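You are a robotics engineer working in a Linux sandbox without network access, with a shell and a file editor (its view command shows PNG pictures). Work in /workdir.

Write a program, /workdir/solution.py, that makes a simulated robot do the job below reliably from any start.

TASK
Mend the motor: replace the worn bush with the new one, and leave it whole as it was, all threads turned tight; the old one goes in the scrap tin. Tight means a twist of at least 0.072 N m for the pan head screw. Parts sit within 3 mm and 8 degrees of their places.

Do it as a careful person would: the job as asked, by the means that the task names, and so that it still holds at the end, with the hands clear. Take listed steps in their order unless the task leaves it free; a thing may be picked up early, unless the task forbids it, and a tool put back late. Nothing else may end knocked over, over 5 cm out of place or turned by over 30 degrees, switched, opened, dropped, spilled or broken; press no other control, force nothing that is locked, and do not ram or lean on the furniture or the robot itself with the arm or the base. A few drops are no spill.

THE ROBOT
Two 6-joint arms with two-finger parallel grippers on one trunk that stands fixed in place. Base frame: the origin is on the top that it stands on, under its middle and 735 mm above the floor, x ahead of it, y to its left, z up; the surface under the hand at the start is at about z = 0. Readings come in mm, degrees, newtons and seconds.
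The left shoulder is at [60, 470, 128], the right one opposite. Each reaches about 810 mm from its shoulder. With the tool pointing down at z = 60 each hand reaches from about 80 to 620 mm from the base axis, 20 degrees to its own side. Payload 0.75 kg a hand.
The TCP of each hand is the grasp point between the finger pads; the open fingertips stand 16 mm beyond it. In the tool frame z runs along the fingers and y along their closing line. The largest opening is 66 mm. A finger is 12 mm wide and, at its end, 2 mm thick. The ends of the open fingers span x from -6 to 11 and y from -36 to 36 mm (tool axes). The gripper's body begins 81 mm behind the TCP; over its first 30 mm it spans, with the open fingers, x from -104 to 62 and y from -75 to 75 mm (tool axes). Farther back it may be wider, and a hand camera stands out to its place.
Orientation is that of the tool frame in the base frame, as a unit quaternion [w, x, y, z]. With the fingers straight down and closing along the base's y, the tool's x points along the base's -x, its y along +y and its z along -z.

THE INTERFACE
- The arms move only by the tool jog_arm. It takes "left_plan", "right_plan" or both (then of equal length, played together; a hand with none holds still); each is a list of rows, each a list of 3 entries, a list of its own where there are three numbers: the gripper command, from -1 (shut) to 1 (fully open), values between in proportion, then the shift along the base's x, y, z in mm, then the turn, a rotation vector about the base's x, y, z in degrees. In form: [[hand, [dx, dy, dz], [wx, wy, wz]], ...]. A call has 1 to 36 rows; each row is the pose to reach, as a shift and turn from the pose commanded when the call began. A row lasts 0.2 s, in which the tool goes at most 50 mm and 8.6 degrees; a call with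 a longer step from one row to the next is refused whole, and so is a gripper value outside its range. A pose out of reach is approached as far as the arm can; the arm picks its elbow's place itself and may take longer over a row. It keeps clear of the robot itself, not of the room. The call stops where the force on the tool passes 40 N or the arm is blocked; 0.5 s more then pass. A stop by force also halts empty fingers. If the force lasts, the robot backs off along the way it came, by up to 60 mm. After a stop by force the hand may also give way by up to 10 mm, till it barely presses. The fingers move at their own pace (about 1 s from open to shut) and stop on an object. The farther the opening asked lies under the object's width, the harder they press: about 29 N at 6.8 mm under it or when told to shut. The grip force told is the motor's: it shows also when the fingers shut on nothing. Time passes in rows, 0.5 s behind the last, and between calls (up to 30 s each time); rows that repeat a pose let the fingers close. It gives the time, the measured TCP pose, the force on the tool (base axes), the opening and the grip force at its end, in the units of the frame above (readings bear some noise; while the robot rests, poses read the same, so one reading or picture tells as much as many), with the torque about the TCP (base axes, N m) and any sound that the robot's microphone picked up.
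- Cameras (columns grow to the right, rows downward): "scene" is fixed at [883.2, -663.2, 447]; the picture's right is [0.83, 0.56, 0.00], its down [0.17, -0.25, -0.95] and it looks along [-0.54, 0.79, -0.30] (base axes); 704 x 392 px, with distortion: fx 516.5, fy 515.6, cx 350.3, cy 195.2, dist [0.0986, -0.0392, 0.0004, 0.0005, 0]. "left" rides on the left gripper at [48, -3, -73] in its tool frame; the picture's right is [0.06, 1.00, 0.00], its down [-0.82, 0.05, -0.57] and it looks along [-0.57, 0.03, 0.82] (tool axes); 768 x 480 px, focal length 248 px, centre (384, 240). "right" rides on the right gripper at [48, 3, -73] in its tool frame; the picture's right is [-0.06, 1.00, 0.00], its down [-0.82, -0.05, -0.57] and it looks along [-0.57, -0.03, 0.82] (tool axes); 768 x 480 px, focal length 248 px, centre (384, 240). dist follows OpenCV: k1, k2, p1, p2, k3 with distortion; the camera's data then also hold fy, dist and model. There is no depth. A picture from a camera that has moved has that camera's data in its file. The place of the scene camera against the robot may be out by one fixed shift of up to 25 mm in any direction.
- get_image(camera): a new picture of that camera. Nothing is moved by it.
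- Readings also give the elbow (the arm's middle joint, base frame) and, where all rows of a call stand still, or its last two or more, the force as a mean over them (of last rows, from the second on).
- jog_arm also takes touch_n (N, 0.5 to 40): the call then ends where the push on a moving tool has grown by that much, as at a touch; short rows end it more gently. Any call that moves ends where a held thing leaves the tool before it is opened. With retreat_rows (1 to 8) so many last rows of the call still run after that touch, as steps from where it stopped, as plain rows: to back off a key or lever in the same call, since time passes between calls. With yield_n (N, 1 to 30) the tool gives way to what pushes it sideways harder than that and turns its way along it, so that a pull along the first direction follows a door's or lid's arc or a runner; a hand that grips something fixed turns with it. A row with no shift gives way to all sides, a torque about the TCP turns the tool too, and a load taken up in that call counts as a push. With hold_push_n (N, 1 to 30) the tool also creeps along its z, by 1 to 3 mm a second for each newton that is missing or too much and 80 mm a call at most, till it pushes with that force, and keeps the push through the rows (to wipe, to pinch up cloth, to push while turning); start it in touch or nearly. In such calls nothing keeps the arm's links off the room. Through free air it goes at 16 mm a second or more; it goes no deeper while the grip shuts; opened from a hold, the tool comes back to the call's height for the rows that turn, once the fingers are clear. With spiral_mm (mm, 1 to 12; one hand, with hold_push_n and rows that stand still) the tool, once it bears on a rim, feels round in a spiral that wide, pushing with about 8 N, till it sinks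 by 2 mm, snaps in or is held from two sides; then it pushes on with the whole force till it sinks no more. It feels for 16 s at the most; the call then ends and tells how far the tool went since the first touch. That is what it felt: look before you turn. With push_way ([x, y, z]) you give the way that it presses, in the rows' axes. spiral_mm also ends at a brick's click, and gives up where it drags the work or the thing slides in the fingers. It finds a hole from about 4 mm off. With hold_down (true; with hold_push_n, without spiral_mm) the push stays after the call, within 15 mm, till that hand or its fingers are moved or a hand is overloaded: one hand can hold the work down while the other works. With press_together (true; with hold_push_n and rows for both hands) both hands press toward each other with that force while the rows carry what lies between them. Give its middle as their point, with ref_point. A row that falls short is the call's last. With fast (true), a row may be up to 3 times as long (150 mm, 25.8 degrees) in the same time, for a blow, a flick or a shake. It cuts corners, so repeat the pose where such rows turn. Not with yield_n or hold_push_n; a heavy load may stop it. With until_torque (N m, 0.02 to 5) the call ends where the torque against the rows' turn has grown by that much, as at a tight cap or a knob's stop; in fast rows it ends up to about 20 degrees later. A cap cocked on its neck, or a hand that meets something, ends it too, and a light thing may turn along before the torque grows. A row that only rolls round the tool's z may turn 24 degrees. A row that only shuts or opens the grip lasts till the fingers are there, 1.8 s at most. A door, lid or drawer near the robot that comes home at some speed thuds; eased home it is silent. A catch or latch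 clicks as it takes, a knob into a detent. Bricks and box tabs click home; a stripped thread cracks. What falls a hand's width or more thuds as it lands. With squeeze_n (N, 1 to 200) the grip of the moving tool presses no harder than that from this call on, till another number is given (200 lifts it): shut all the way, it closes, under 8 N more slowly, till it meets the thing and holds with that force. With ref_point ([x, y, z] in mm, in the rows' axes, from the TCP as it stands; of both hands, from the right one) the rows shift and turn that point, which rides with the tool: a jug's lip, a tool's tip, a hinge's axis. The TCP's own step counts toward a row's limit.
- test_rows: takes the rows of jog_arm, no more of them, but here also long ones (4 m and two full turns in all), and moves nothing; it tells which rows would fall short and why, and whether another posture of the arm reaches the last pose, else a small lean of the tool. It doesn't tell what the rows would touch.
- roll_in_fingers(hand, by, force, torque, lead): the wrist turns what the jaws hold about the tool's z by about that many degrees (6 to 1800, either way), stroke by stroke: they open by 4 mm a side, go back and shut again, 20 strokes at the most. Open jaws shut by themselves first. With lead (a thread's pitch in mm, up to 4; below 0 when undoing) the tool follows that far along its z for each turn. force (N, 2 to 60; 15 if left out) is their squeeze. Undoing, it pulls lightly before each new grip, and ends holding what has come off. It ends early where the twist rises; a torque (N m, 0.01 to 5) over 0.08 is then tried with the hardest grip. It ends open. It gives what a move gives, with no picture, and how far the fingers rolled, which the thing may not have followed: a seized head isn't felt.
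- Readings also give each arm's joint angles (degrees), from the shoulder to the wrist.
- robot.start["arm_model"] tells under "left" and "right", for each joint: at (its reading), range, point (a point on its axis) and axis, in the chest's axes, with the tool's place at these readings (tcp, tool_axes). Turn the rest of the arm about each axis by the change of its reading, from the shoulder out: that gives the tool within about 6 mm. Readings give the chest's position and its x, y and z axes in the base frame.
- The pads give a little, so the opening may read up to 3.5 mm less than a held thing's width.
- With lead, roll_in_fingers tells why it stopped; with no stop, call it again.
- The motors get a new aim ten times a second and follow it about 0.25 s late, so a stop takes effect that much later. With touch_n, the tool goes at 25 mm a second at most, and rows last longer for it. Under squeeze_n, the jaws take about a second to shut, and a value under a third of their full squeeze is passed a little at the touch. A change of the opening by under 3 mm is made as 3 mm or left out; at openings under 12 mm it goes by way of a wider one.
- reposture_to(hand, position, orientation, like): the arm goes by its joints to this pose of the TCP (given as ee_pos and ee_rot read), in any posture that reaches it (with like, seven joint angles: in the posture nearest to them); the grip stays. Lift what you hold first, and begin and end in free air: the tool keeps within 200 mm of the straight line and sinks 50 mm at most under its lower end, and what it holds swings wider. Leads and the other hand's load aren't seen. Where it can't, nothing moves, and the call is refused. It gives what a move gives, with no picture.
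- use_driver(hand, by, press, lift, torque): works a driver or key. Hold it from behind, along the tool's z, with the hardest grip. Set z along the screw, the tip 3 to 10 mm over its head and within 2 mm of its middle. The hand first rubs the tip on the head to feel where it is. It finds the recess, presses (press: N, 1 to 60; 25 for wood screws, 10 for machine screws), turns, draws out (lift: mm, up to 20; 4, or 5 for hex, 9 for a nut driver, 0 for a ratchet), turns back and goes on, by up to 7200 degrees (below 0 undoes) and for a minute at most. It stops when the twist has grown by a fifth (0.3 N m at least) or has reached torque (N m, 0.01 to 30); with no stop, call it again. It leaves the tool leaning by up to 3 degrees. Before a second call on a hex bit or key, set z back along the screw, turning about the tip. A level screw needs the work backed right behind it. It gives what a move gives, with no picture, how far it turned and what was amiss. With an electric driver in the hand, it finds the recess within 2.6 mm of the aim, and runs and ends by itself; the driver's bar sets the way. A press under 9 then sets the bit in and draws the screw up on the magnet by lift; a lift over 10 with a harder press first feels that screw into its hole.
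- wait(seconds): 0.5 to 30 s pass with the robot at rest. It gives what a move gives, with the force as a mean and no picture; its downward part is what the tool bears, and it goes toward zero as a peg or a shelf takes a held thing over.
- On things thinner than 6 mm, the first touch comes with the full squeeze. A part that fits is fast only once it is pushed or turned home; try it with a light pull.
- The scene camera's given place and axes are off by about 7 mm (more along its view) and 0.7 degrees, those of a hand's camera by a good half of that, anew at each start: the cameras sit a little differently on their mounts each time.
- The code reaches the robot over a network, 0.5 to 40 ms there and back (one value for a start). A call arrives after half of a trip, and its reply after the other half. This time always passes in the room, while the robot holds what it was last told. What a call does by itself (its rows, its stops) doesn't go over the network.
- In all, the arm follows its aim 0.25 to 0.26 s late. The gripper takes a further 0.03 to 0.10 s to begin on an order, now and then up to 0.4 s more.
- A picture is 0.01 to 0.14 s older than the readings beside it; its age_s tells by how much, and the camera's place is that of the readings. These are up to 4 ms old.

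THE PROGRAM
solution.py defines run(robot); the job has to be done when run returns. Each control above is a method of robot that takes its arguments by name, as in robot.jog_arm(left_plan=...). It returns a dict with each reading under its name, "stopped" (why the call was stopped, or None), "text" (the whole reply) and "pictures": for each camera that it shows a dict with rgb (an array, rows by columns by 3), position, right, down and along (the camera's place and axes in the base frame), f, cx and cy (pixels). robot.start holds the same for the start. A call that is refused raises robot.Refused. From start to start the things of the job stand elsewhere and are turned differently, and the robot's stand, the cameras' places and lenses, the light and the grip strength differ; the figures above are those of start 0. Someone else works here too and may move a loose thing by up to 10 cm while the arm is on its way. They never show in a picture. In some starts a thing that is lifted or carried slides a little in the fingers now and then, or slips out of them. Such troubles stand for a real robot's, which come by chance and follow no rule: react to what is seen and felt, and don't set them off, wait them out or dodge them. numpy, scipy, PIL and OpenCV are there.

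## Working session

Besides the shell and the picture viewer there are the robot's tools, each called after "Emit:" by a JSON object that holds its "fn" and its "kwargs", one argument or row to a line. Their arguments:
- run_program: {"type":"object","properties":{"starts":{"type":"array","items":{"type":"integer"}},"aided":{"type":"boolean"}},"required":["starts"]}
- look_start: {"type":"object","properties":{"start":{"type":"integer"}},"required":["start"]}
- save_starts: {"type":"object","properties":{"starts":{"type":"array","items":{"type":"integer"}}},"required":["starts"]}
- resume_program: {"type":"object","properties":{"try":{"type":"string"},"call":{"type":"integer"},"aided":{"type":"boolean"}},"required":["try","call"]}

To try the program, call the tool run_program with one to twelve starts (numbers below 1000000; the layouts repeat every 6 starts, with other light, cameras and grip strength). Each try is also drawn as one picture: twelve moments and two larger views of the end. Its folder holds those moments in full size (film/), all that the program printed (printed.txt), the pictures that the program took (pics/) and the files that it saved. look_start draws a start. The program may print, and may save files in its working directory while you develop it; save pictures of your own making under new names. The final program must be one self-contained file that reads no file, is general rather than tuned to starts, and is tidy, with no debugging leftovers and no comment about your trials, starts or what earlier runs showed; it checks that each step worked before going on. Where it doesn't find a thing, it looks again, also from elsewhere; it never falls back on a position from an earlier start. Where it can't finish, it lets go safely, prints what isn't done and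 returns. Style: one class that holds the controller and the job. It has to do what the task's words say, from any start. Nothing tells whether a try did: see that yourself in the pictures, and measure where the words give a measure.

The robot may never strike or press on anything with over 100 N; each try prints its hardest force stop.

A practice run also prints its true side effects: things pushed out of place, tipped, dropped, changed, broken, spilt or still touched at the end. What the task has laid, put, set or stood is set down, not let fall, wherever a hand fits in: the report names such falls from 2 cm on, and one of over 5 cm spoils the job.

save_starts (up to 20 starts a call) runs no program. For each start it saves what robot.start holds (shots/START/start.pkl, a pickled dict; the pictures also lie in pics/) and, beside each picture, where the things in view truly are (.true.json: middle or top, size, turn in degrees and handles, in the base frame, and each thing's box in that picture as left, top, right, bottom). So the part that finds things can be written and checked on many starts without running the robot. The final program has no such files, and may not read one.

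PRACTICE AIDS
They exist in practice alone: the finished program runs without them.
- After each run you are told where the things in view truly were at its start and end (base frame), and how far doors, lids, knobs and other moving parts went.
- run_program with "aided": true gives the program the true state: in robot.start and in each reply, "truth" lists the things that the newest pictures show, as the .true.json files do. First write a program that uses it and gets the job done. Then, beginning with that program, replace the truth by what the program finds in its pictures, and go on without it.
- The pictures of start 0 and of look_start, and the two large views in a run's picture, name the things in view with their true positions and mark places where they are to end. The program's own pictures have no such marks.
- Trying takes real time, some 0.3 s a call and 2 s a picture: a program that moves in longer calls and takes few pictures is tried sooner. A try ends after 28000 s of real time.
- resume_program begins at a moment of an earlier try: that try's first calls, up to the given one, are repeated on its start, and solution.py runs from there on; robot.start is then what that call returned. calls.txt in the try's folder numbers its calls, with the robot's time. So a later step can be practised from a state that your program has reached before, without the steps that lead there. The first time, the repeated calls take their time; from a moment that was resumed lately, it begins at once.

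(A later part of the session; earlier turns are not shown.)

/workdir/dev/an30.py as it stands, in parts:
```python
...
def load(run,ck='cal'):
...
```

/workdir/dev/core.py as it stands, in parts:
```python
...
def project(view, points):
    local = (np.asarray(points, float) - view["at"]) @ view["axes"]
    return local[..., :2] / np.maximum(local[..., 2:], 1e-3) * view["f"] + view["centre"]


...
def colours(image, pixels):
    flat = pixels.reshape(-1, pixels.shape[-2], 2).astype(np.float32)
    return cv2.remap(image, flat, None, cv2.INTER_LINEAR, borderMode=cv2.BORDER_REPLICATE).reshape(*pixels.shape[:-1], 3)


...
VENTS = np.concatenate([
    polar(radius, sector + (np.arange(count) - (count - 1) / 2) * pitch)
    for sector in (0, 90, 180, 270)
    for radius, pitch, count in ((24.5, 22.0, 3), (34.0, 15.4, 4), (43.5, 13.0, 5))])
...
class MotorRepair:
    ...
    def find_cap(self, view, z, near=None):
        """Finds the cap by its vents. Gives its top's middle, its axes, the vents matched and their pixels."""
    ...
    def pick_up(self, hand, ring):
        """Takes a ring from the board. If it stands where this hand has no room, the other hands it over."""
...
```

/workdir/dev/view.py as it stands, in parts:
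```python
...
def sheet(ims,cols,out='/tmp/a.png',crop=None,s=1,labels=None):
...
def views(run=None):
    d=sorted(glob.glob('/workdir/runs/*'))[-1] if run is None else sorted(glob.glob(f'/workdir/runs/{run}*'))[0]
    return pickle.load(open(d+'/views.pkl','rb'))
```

```bash
cd /workdir; cat dev/devtools.py; cat dev/full.py; cat mk.sh; cat L; cat dev/view.py
```

```text
import pickle, time, traceback, glob
np.set_printoptions(precision=2, suppress=True, linewidth=220)
class Counted:
    def __init__(s, r): s.r=r; s.n=0; s.start=r.start; s.Refused=r.Refused; s.truth=None; s.f=None
    def __getattr__(s, k):
        f=getattr(s.r,k)
        def g(**kw):
            o=f(**kw); s.n+=1
            if o.get('truth'): s.truth=o['truth']
            return o
        return g
class Dev(MotorRepair):
    def __init__(s, robot, resume=None):
        s.lf=open('log.txt','w'); s.snaps=0; s.views=[]; s.rec=[]; s.t0=time.time(); s.verbose=False
        r=Counted(robot)
        if resume:
            st=pickle.load(open(resume,'rb')); r.n=st.pop('n'); s.__dict__.update(st); s.robot=r; s.places={q:st.get('places',{})[q.name] for q in (SLINGER,FELT,RETAINER,WORN_BUSH,NEW_BUSH) if q.name in st.get('places',{})}
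        else: super().__init__(r)
    def log(s,*a):
        if not s.verbose and isinstance(a[0],str) and a[0].startswith('  '): return
        print(f'[{s.robot.n} {s.reading["t"]:.0f}s]',*[round(float(x),2) if isinstance(x,(float,np.floating)) else x for x in a],file=s.lf,flush=True)
    def note(s,reply):
        o=super().note(reply)
        if 'heard' in reply.get('text',''): s.log('HEARD',reply['text'].partition('heard:')[2].split('\n')[0],reply.get('heard'))
        return o
    def send(s,hand,aims,gaps=None,**o):
        q0=s.joints[hand].copy(); a0=s.aim[hand].copy(); ok=super().send(hand,aims,gaps,**o); r=s.reading
        s.rec.append(dict(hand=hand,q0=q0,a0=a0,aims=np.array(aims),q=s.joints[hand].copy(),F=r[hand+'_ft_force'],M=r[hand+'_moment'],t=r['t'],ok=ok,n=s.robot.n,gap=s.gap(hand))); return ok
    def look(s,hand):
        v=super().look(hand); v['id']=len(s.views)
        s.views.append(dict(v,rgb=v['rgb'].astype(np.uint8),n=s.robot.n,truth=s.robot.truth,motor=None if s.motor is None else s.motor.copy(),errors=s.errors[hand].copy())); s.log('view',v['id'],hand,'tip',v['tcp']+v['tool']@TIP,'gap',v['gap']); return v
    def tr(s,*names):
        T=s.robot.truth
        if isinstance(T,dict): T=T.get('things',T)
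        return [(t['name'][-8:],t.get('centre'),t.get('yaw'),t.get('tilt')) for t in (T or []) if any(n in t['name'] for n in names) and 'centre' in t]
    def screw_heads_(s,view,feet,axis):
        s.log('true heads',[(t['centre'],t['tilt']) for t in s.robot.truth or [] if ('head' in t['name'] or 'cap' in t['name']) and 'centre' in t]); return super().screw_heads(view,feet,axis)
    def st(s,h,tag=''):
        o=s.reading; p,R=s.pose(h)
        s.log(tag,'tip',p,'z',R[:,2],'q',s.joints[h],'F',o[h+'_ft_force'],'M',o[h+'_moment'],'gap',o[h+'_finger_gap'],o[h+'_gripper_force'],o['stopped'] or '')
    def extra(s):
        return ' | '.join(l for l in s.reading['text'].split('\n') if not l.startswith(('left_','right_','t:','chest')))
    def checkpoint(s,name):
        st={k:v for k,v in s.__dict__.items() if k not in('robot','lf','views','t0','verbose','rec')}; st['n']=s.robot.n
        st['reading']={k:v for k,v in s.reading.items() if k!='pictures'}
        st={k:({kk.name:vv for kk,vv in v.items()} if k=='places' else v) for k,v in st.items()}
        pickle.dump(st,open(f'ck_{name}.pkl','wb')); s.log('CHECKPOINT',name,'call',s.robot.n)
    def guarded(s,f):
        try: f()
        except Exception: s.log(traceback.format_exc())
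        s.log('real',time.time()-s.t0); pickle.dump(s.views,open('views.pkl','wb')); pickle.dump((s.rec,s.chain),open('rec.pkl','wb'))
def heads(s):
    T=[t for t in s.robot.truth or [] if 'centre' in t]
    cap=[t for t in T if 'end cap' in t['name']]; H=[t for t in T if 'head' in t['name']]
    out=[]
    for a in SCREW_ANGLES:
        h=[t for t in H if abs(wrap(bearing(np.array(t['centre'])-[430,-50,0])-a))<30]
        out.append((h[0]['centre'][2],h[0]['tilt']) if h else None)
    return [(t['centre'],t['tilt']) for t in cap],out
class D2(Dev):
    offs=[]
    def head_heights(s,hand,cap,empty):
        h=super().head_heights(hand,cap,empty); s.views[-1].update(cap=s.pose(hand,cap.top)[0],capaxes=s.pose(hand)[1]@cap.axes,empty=empty['id'],heights=h[0]); s.log('TRUE',heads(s)); return h
    def screw_tips(s,view,cap):
        t,p=super().screw_tips(view,cap)
        if s.offs:
            o=s.offs.pop(0); t=t+p@np.array(o); s.log('OFFSET',o)
        return t,p
def T(s,*n):
    return [(t['name'][-8:],t['centre'],t['tilt']) for t in s.robot.truth or [] if any(k in t['name'] for k in n) and 'centre' in t]
NAMES='cal u225 u45 u315 u135 capoff off0 off1 off2 off3 way scrap swap on0 on1 on2 on3 capon t225 t45 t315 t135 end'.split()
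def go(s):
    steps=s.steps()
    if not hasattr(s,'step'): s.step=0
    while s.step<len(steps):
        name=NAMES[s.step]; _,f,*a=steps[s.step]; f(*a); s.step+=1; s.checkpoint(name)
        s.log('TRUTH',T(s,'head','cap','customer') if name[0] in 'cute' else T(s,'bush','felt','retainer','slinger','customer'))
RESUME=None
def run(robot):
    s=D2(robot,RESUME); s.guarded(lambda: go(s))
#!/bin/bash
cd /workdir; cat dev/core.py dev/devtools.py dev/$1.py > solution.py; python3 -m py_compile solution.py
#!/bin/bash
cat $(ls -d /workdir/runs/* | tail -1)/log.txt | grep -v "] view" | cut -c1-${1:-330}
import pickle,sys,numpy as np,cv2,glob
def load(run):
    d=glob.glob(f'/workdir/runs/{int(run):03d}_*')[0] if str(run).isdigit() else run
    return pickle.load(open(d+'/log.pkl','rb'))
def pics(run,name=None): return [e for e in load(run) if e['tag']=='pic' and (name is None or e['name']==name)]
def sheet(ims,cols,out='/tmp/a.png',crop=None,s=1,labels=None):
    L=[]
    for i,im in enumerate(ims):
        if crop: im=im[crop[1]:crop[3],crop[0]:crop[2]]
        if s!=1: im=cv2.resize(im,None,fx=s,fy=s,interpolation=cv2.INTER_CUBIC if s>1 else cv2.INTER_AREA)
        im=np.ascontiguousarray(im)
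        cv2.putText(im,str(labels[i] if labels else i),(4,14),0,0.45,(0,255,0),1)
        L.append(im)
    h=max(i.shape[0] for i in L); w=max(i.shape[1] for i in L)
    W=np.zeros((h*((len(L)+cols-1)//cols),w*min(cols,len(L)),3),np.uint8)
    for i,im in enumerate(L): W[(i//cols)*h:(i//cols)*h+im.shape[0],(i%cols)*w:(i%cols)*w+im.shape[1]]=im
    cv2.imwrite(out,W[:,:,::-1])
def views(run=None):
    d=sorted(glob.glob('/workdir/runs/*'))[-1] if run is None else sorted(glob.glob(f'/workdir/runs/{run}*'))[0]
    return pickle.load(open(d+'/views.pkl','rb'))
```

```bash
cd /workdir && grep -n "CHECKPOINT" runs/057_start105/log.txt | head -20; grep -n "view" runs/057_start105/log.txt | sed -n 18,40p | cut -c1-140; cat dev/an30.py | head -30; nproc; free -g | head -2
```

```text
30:[69 89s] CHECKPOINT cal call 69
40:[146 265s] CHECKPOINT u225 call 146
50:[285 542s] CHECKPOINT u45 call 285
86:[415 778s] CHECKPOINT u315 call 415
96:[493 959s] CHECKPOINT u135 call 493
119:[535 1015s] CHECKPOINT capoff call 535
133:[557 1046s] CHECKPOINT off0 call 557
148:[580 1075s] CHECKPOINT off1 call 580
162:[604 1106s] CHECKPOINT off2 call 604
176:[626 1134s] CHECKPOINT off3 call 626
178:[628 1140s] CHECKPOINT way call 628
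194:[654 1168s] CHECKPOINT scrap call 654
212:[685 1201s] CHECKPOINT swap call 685
237:[733 1256s] CHECKPOINT on0 call 733
257:[766 1296s] CHECKPOINT on1 call 766
280:[802 1338s] CHECKPOINT on2 call 802
299:[837 1376s] CHECKPOINT on3 call 837
26:[64 83s] view 17 left tip [423.68 -45.6  186.77] gap 66.0
27:[67 86s] view 18 left tip [348.82  60.63 183.9 ] gap 66.0
32:[73 94s] view 19 right tip [413.47 -73.15 175.06] gap 19.4
42:[151 270s] view 20 right tip [466.18 -22.4  175.17] gap 19.0
52:[290 548s] view 21 right tip [464.76 -73.15 180.  ] gap 19.0
62:[314 589s] view 22 right tip [465.73 -73.95 138.45] gap 18.7
69:[329 608s] view 23 right tip [466.04 -72.99 138.5 ] gap 19.4
76:[358 665s] view 24 right tip [464.92 -73.69 139.28] gap 18.7
82:[372 684s] view 25 right tip [465.11 -72.47 136.86] gap 18.7
88:[420 788s] view 26 right tip [411.85 -21.83 174.37] gap 19.0
98:[500 972s] view 27 right tip [439.59 -48.46 183.46] gap 46.9
102:[507 978s] view 28 right tip [433.9  -48.18 126.35] gap 29.2
108:[516 990s] view 29 right tip [436.74 -48.31 179.43] gap 47.6
112:[524 998s] view 30 right tip [429.48 -48.65 124.86] gap 28.9
118:[535 1015s] view 31 right tip [ 481.2  -275.29  118.97] gap 46.9
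121:[541 1025s] view 32 right tip [433.53 -48.6  183.12] gap 34.7
125:[547 1032s] view 33 right tip [439.31 -44.8  113.3 ] gap 19.0
131:[557 1046s] view 34 right tip [ 382.65 -196.1    76.48] gap 66.0
135:[563 1052s] view 35 right tip [437.96 -48.79 183.36] gap 37.7
139:[570 1059s] view 36 right tip [438.61 -44.84  95.76] gap 27.9
146:[580 1075s] view 37 right tip [ 392.27 -261.46   75.39] gap 66.0
150:[586 1082s] view 38 right tip [438.36 -48.59 179.65] gap 36.0
154:[594 1090s] view 39 right tip [439.47 -44.66 105.09] gap 21.1
import sys,pickle,numpy as np
sys.path.insert(0,'dev')
import core
from core import *
np.set_printoptions(precision=2,suppress=True,linewidth=200)
def load(run,ck='cal'):
    rec,chain=pickle.load(open(f'runs/{run}/rec.pkl','rb'))
    m=MotorRepair.__new__(MotorRepair); m.chain=chain
    import re
    class U(pickle.Unpickler):
        def find_class(s,mod,name):
            if mod=='<run_path>': return getattr(core,name)
            return super().find_class(mod,name)
    st=U(open(f'runs/{run}/ck_{ck}.pkl','rb')).load(); m.__dict__.update(st)
    return m,rec
def tip(m,hand,q,pt=TIP):
    p,R,_=m.forward(hand,q+m.errors[hand][:6]); return p+R@pt
if __name__=='__main__':
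    m,rec=load(sys.argv[1]); a,b=int(sys.argv[2]),int(sys.argv[3])
    for r in rec:
        if a<=r['n']<=b:
            h=r['hand']; print(r['n'],h[0],len(r['aims']),'tip',tip(m,h,r['q']),'aimtip',tip(m,h,r['aims'][-1]),'lead',r['aims'][-1]-r['q'],'F',r['F'],'gap',r['gap'],'' if r['ok'] else 'STOP')
2
               total        used        free      shared  buff/cache   available
Mem:               3           0           3           0           0           3
```

```bash
cd /workdir && grep -v "view\|  settle" runs/059_start115/log.txt | awk '/u135/,/off0/' | cut -c1-260 | head -50; ls runs/059_start115 | head -40
```

```text
[466 932s] CHECKPOINT u135 call 466
[466 932s] TRUTH [(' end cap', [428.0, -50.0, 104.0], 0), ('ad screw', [402.0, -24.0, 115.0], 0), ('ad screw', [404.0, -75.0, 115.0], 0), ('ad screw', [454.0, -74.0, 115.0], 0), ('ad screw', [454.0, -23.0, 115.0], 0), ('er motor', [414.0, -49.0, 87.0], 0)]
[473 945s] cap moved [-3.2   0.61 -0.54] [ 0.06 -0.08  2.18] 41
[475 947s] settled 0 [-0.79  0.27  0.48 -0.05 -0.21 -0.19]
[478 951s] settled 2 [-0.77  0.04  0.61 -0.16  0.21 -0.01]
[481 953s] cap in hand [-0.19  0.27 -0.06] [-0.31 -0.23  0.61] 26
[482 955s] cap lift [-0.29 -0.39 14.45] [-0.1, 0.6, -3.3]
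[483 958s] STOP stopped in row 9 (right hand): the held thing left the tool; the commanded pose is now the measured one
[484 958s] drawn cap's boss [ -2.03  -0.59 -34.71] 0.0
[484 958s] LOST on shaft cap's boss
[490 963s] cap moved [-3.63  1.33  5.07] [-1.27 -2.63  8.75] 34
[492 966s] settled 0 [ 1.11 -0.82  0.29 -0.31 -0.06 -0.06]
[493 967s] settled 0 [ 0.76 -0.52  0.53 -0.12 -0.04 -0.16]
[496 969s] cap in hand [-0.16  0.46  5.62] [ 0.53 -2.83 -1.22] 23
[497 971s] cap lift [-0.96 -0.85 15.57] [0.7, 0.1, -2.4]
[498 974s] drawn cap's boss [-0.21 -1.58  9.09] 28.6
[499 977s] brought cap's boss [-0.77 -1.26 -0.37]
[500 980s] brought cap's boss [-0.58  0.27 -2.06]
[507 986s] CHECKPOINT capoff call 507
[507 986s] TRUTH [(' end cap', [470.0, -278.0, 42.0], 0), ('ad screw', [451.0, -246.0, 48.0], 0), ('ad screw', [439.0, -295.0, 48.0], 0), ('ad screw', [486.0, -309.0, 48.0], 0), ('ad screw', [494.0, -250.0, 56.0], 80), ('er motor', [414.0, -49.0, 87.0], 0)]
[513 996s] posts 2 [ 3.51 -1.   -5.11] [-0.09 -0.54  0.09  0.54]
[515 999s] settled 0 [ 1.06 -1.15  2.13  0.09 -0.07 -0.12]
[517 1000s] settled 1 [ 0.43 -0.38  0.66  0.07 -0.09  0.07]
[520 1003s] took oil slinger [ 4.57  0.   19.29] [ 3.51 -0.04 19.64] 0.85 19.3 2.6
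[521 1006s] drawn oil slinger [-0.14 -0.84  9.58] 18.9
[522 1008s] brought oil slinger [ 0.21  1.01 -0.69]
[523 1011s] brought oil slinger [-0.23 -0.13  0.51]
[524 1012s] set down oil slinger [ 0.33  0.17 -1.35] [-2.8, -0.8, 9.9]
[530 1017s] ring oil slinger [ 375.96 -190.78   12.  ] 0.63 0.98 [ 0.63 -0.11] -0.84
[530 1017s] CHECKPOINT off0 call 530
calls.txt
ck_cal.pkl
ck_capoff.pkl
ck_off0.pkl
ck_off1.pkl
ck_off2.pkl
ck_off3.pkl
ck_on0.pkl
ck_on1.pkl
ck_on2.pkl
ck_on3.pkl
ck_scrap.pkl
ck_swap.pkl
ck_u135.pkl
ck_u225.pkl
ck_u315.pkl
ck_u45.pkl
ck_way.pkl
film
film.png
log.txt
pics
printed.txt
rec.pkl
solution.py
views.pkl
```

```bash
cd /workdir && cat > /tmp/s1.py <<'E'
import sys; sys.path.insert(0,'dev')
from view import *
from core import *
ims=[];lab=[]
for run,ids in (('057_start105',[29,31]),('059_start115',None)):
    V=views(run)
    if ids is None: ids=[v['id'] for v in V if v['n'] in (490,507)]
    for i in ids:
        v=V[i]; ims.append(v['rgb']); lab.append(f'{run} {i}')
        print(i,v['n'],[(t['name'][-8:],t['centre'],t['yaw'],t['tilt']) for t in v['truth'] if 'centre' in t and ('head' in t['name'] or 'cap' in t['name'])])
sheet(ims,2,crop=(234,130,534,400),s=2.4,labels=lab)
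E
python3 /tmp/s1.py
```

```text
29 516 [(' end cap', [425.0, -49.0, 109.0], 97.0, 4), ('ad screw', [394.0, -27.0, 119.0], 41.0, 45), ('ad screw', [398.0, -80.0, 122.0], 148.0, 53), ('ad screw', [450.0, -74.0, 125.0], 119.0, 82), ('ad screw', [421.0, -22.0, 124.0], -123.0, 83)]
31 535 [(' end cap', [471.0, -279.0, 42.0], 72.0, 0), ('ad screw', [453.0, -247.0, 48.0], 8.0, 0), ('ad screw', [435.0, -296.0, 56.0], 124.0, 49), ('ad screw', [484.0, -313.0, 56.0], 83.0, 80), ('ad screw', [480.0, -254.0, 56.0], -148.0, 80)]
26 490 [(' end cap', [425.0, -48.0, 109.0], 98.0, 3), ('ad screw', [394.0, -26.0, 119.0], -90.0, 39), ('ad screw', [401.0, -77.0, 120.0], 155.0, 40), ('ad screw', [452.0, -71.0, 121.0], -39.0, 19), ('ad screw', [433.0, -13.0, 124.0], -141.0, 82)]
28 507 [(' end cap', [470.0, -278.0, 42.0], 74.0, 0), ('ad screw', [451.0, -246.0, 48.0], -88.0, 0), ('ad screw', [439.0, -295.0, 48.0], 138.0, 0), ('ad screw', [486.0, -309.0, 48.0], -62.0, 0), ('ad screw', [494.0, -250.0, 56.0], -171.0, 80)]
```

View /tmp/a.png

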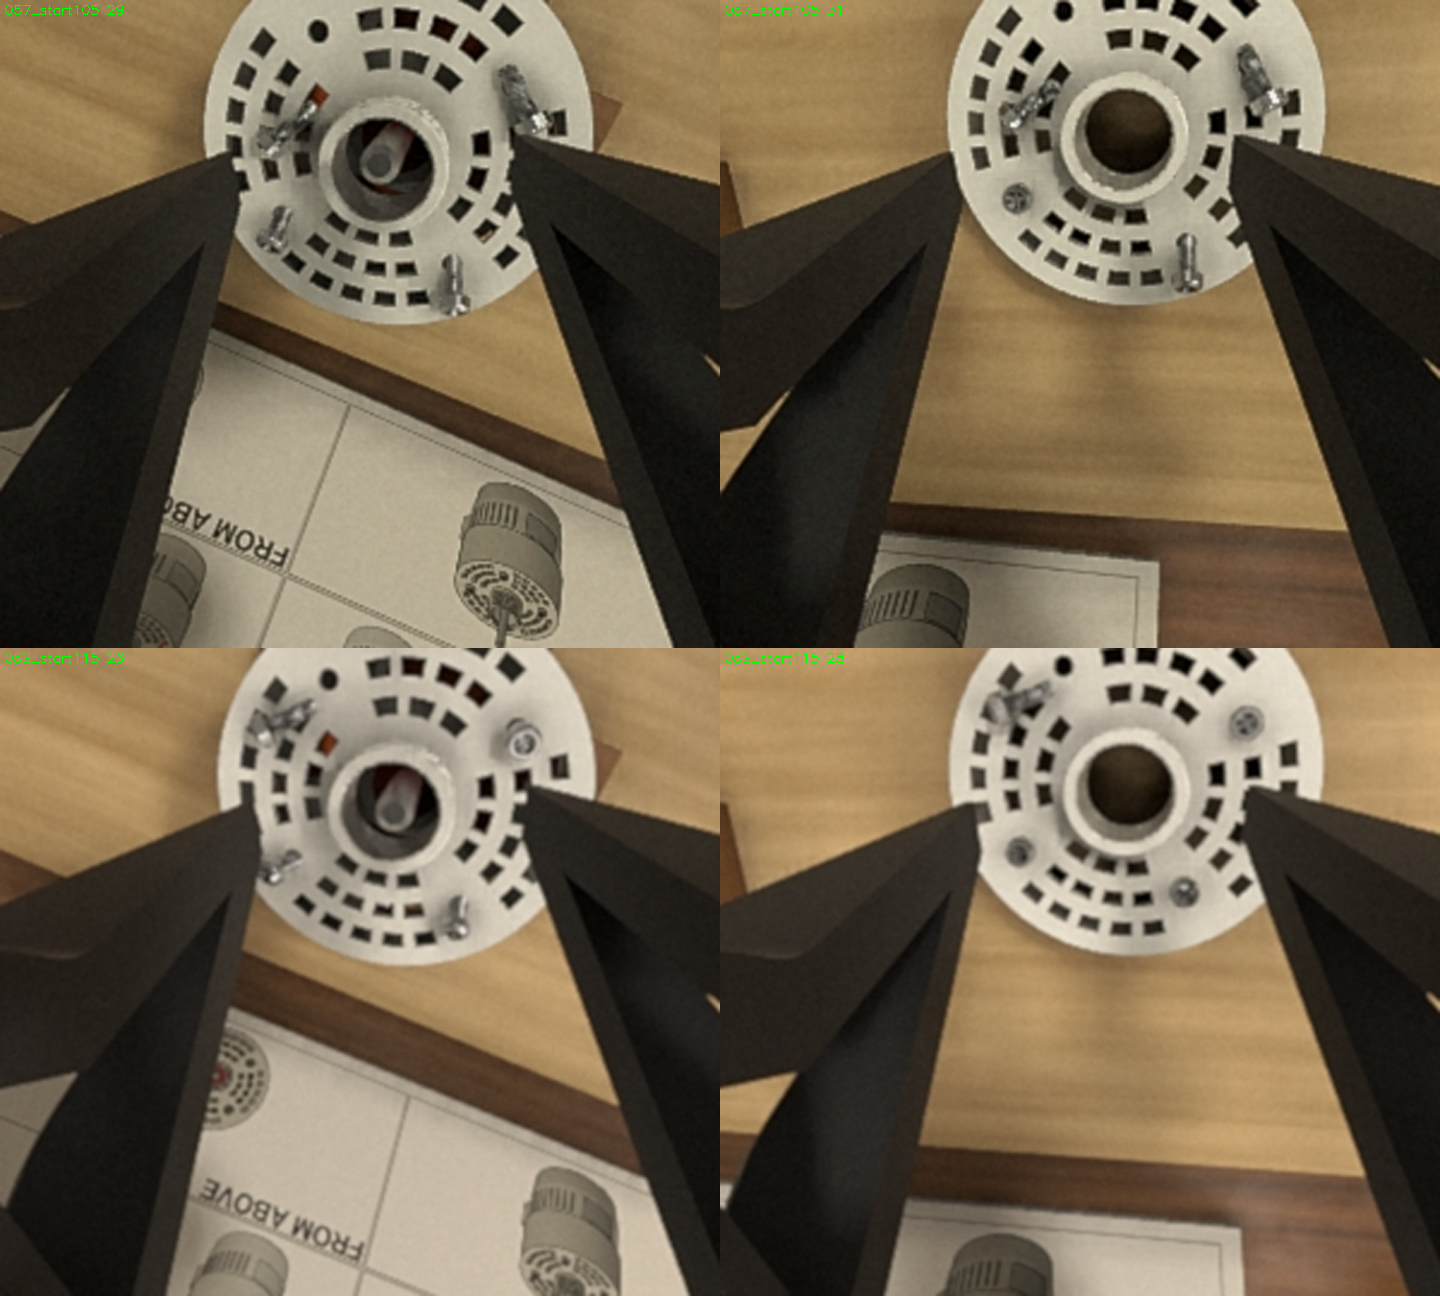

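```bash
cd /workdir
cat > /tmp/s2.py <<'E'
import sys; sys.path.insert(0,'dev')
from view import *
from core import *
import an30
ims=[];lab=[]
def ortho(m,v,z,near):
    v=dict(v,rgb=v['rgb'].astype(np.float32))
    f=m.find_cap(v,z,near)
    top,axes=f[0],f[1]
    st=np.arange(-60,60.1,0.25)
    g=top+np.stack(np.meshgrid(st,st,[0.0]),-1)[:,:,0]@axes.T
    im=colours(v['rgb'],project(v,g))
    return im,st
for run,i in (('057_start105',31),('059_start115',28),('059_start108',None),('059_start110',None),('059_start112',None),('057_start8',None)):
    V=views(run); m,_=an30.load(run,'capoff')
    if i is None: i=[v['id'] for v in V if v['n']==m.n][0]
    im,st=ortho(m,V[i],53,m.parked_cap[:3])
    im=np.clip(im,0,255).astype(np.uint8).copy()
    for p in VENTS: cv2.circle(im,(int((p[0]+60)*4),int((p[1]+60)*4)),1,(255,0,0),-1)
    ims.append(im); lab.append(run)
sheet(ims,3,labels=lab)
E
python3 /tmp/s2.py
```

```text
(no output)
```

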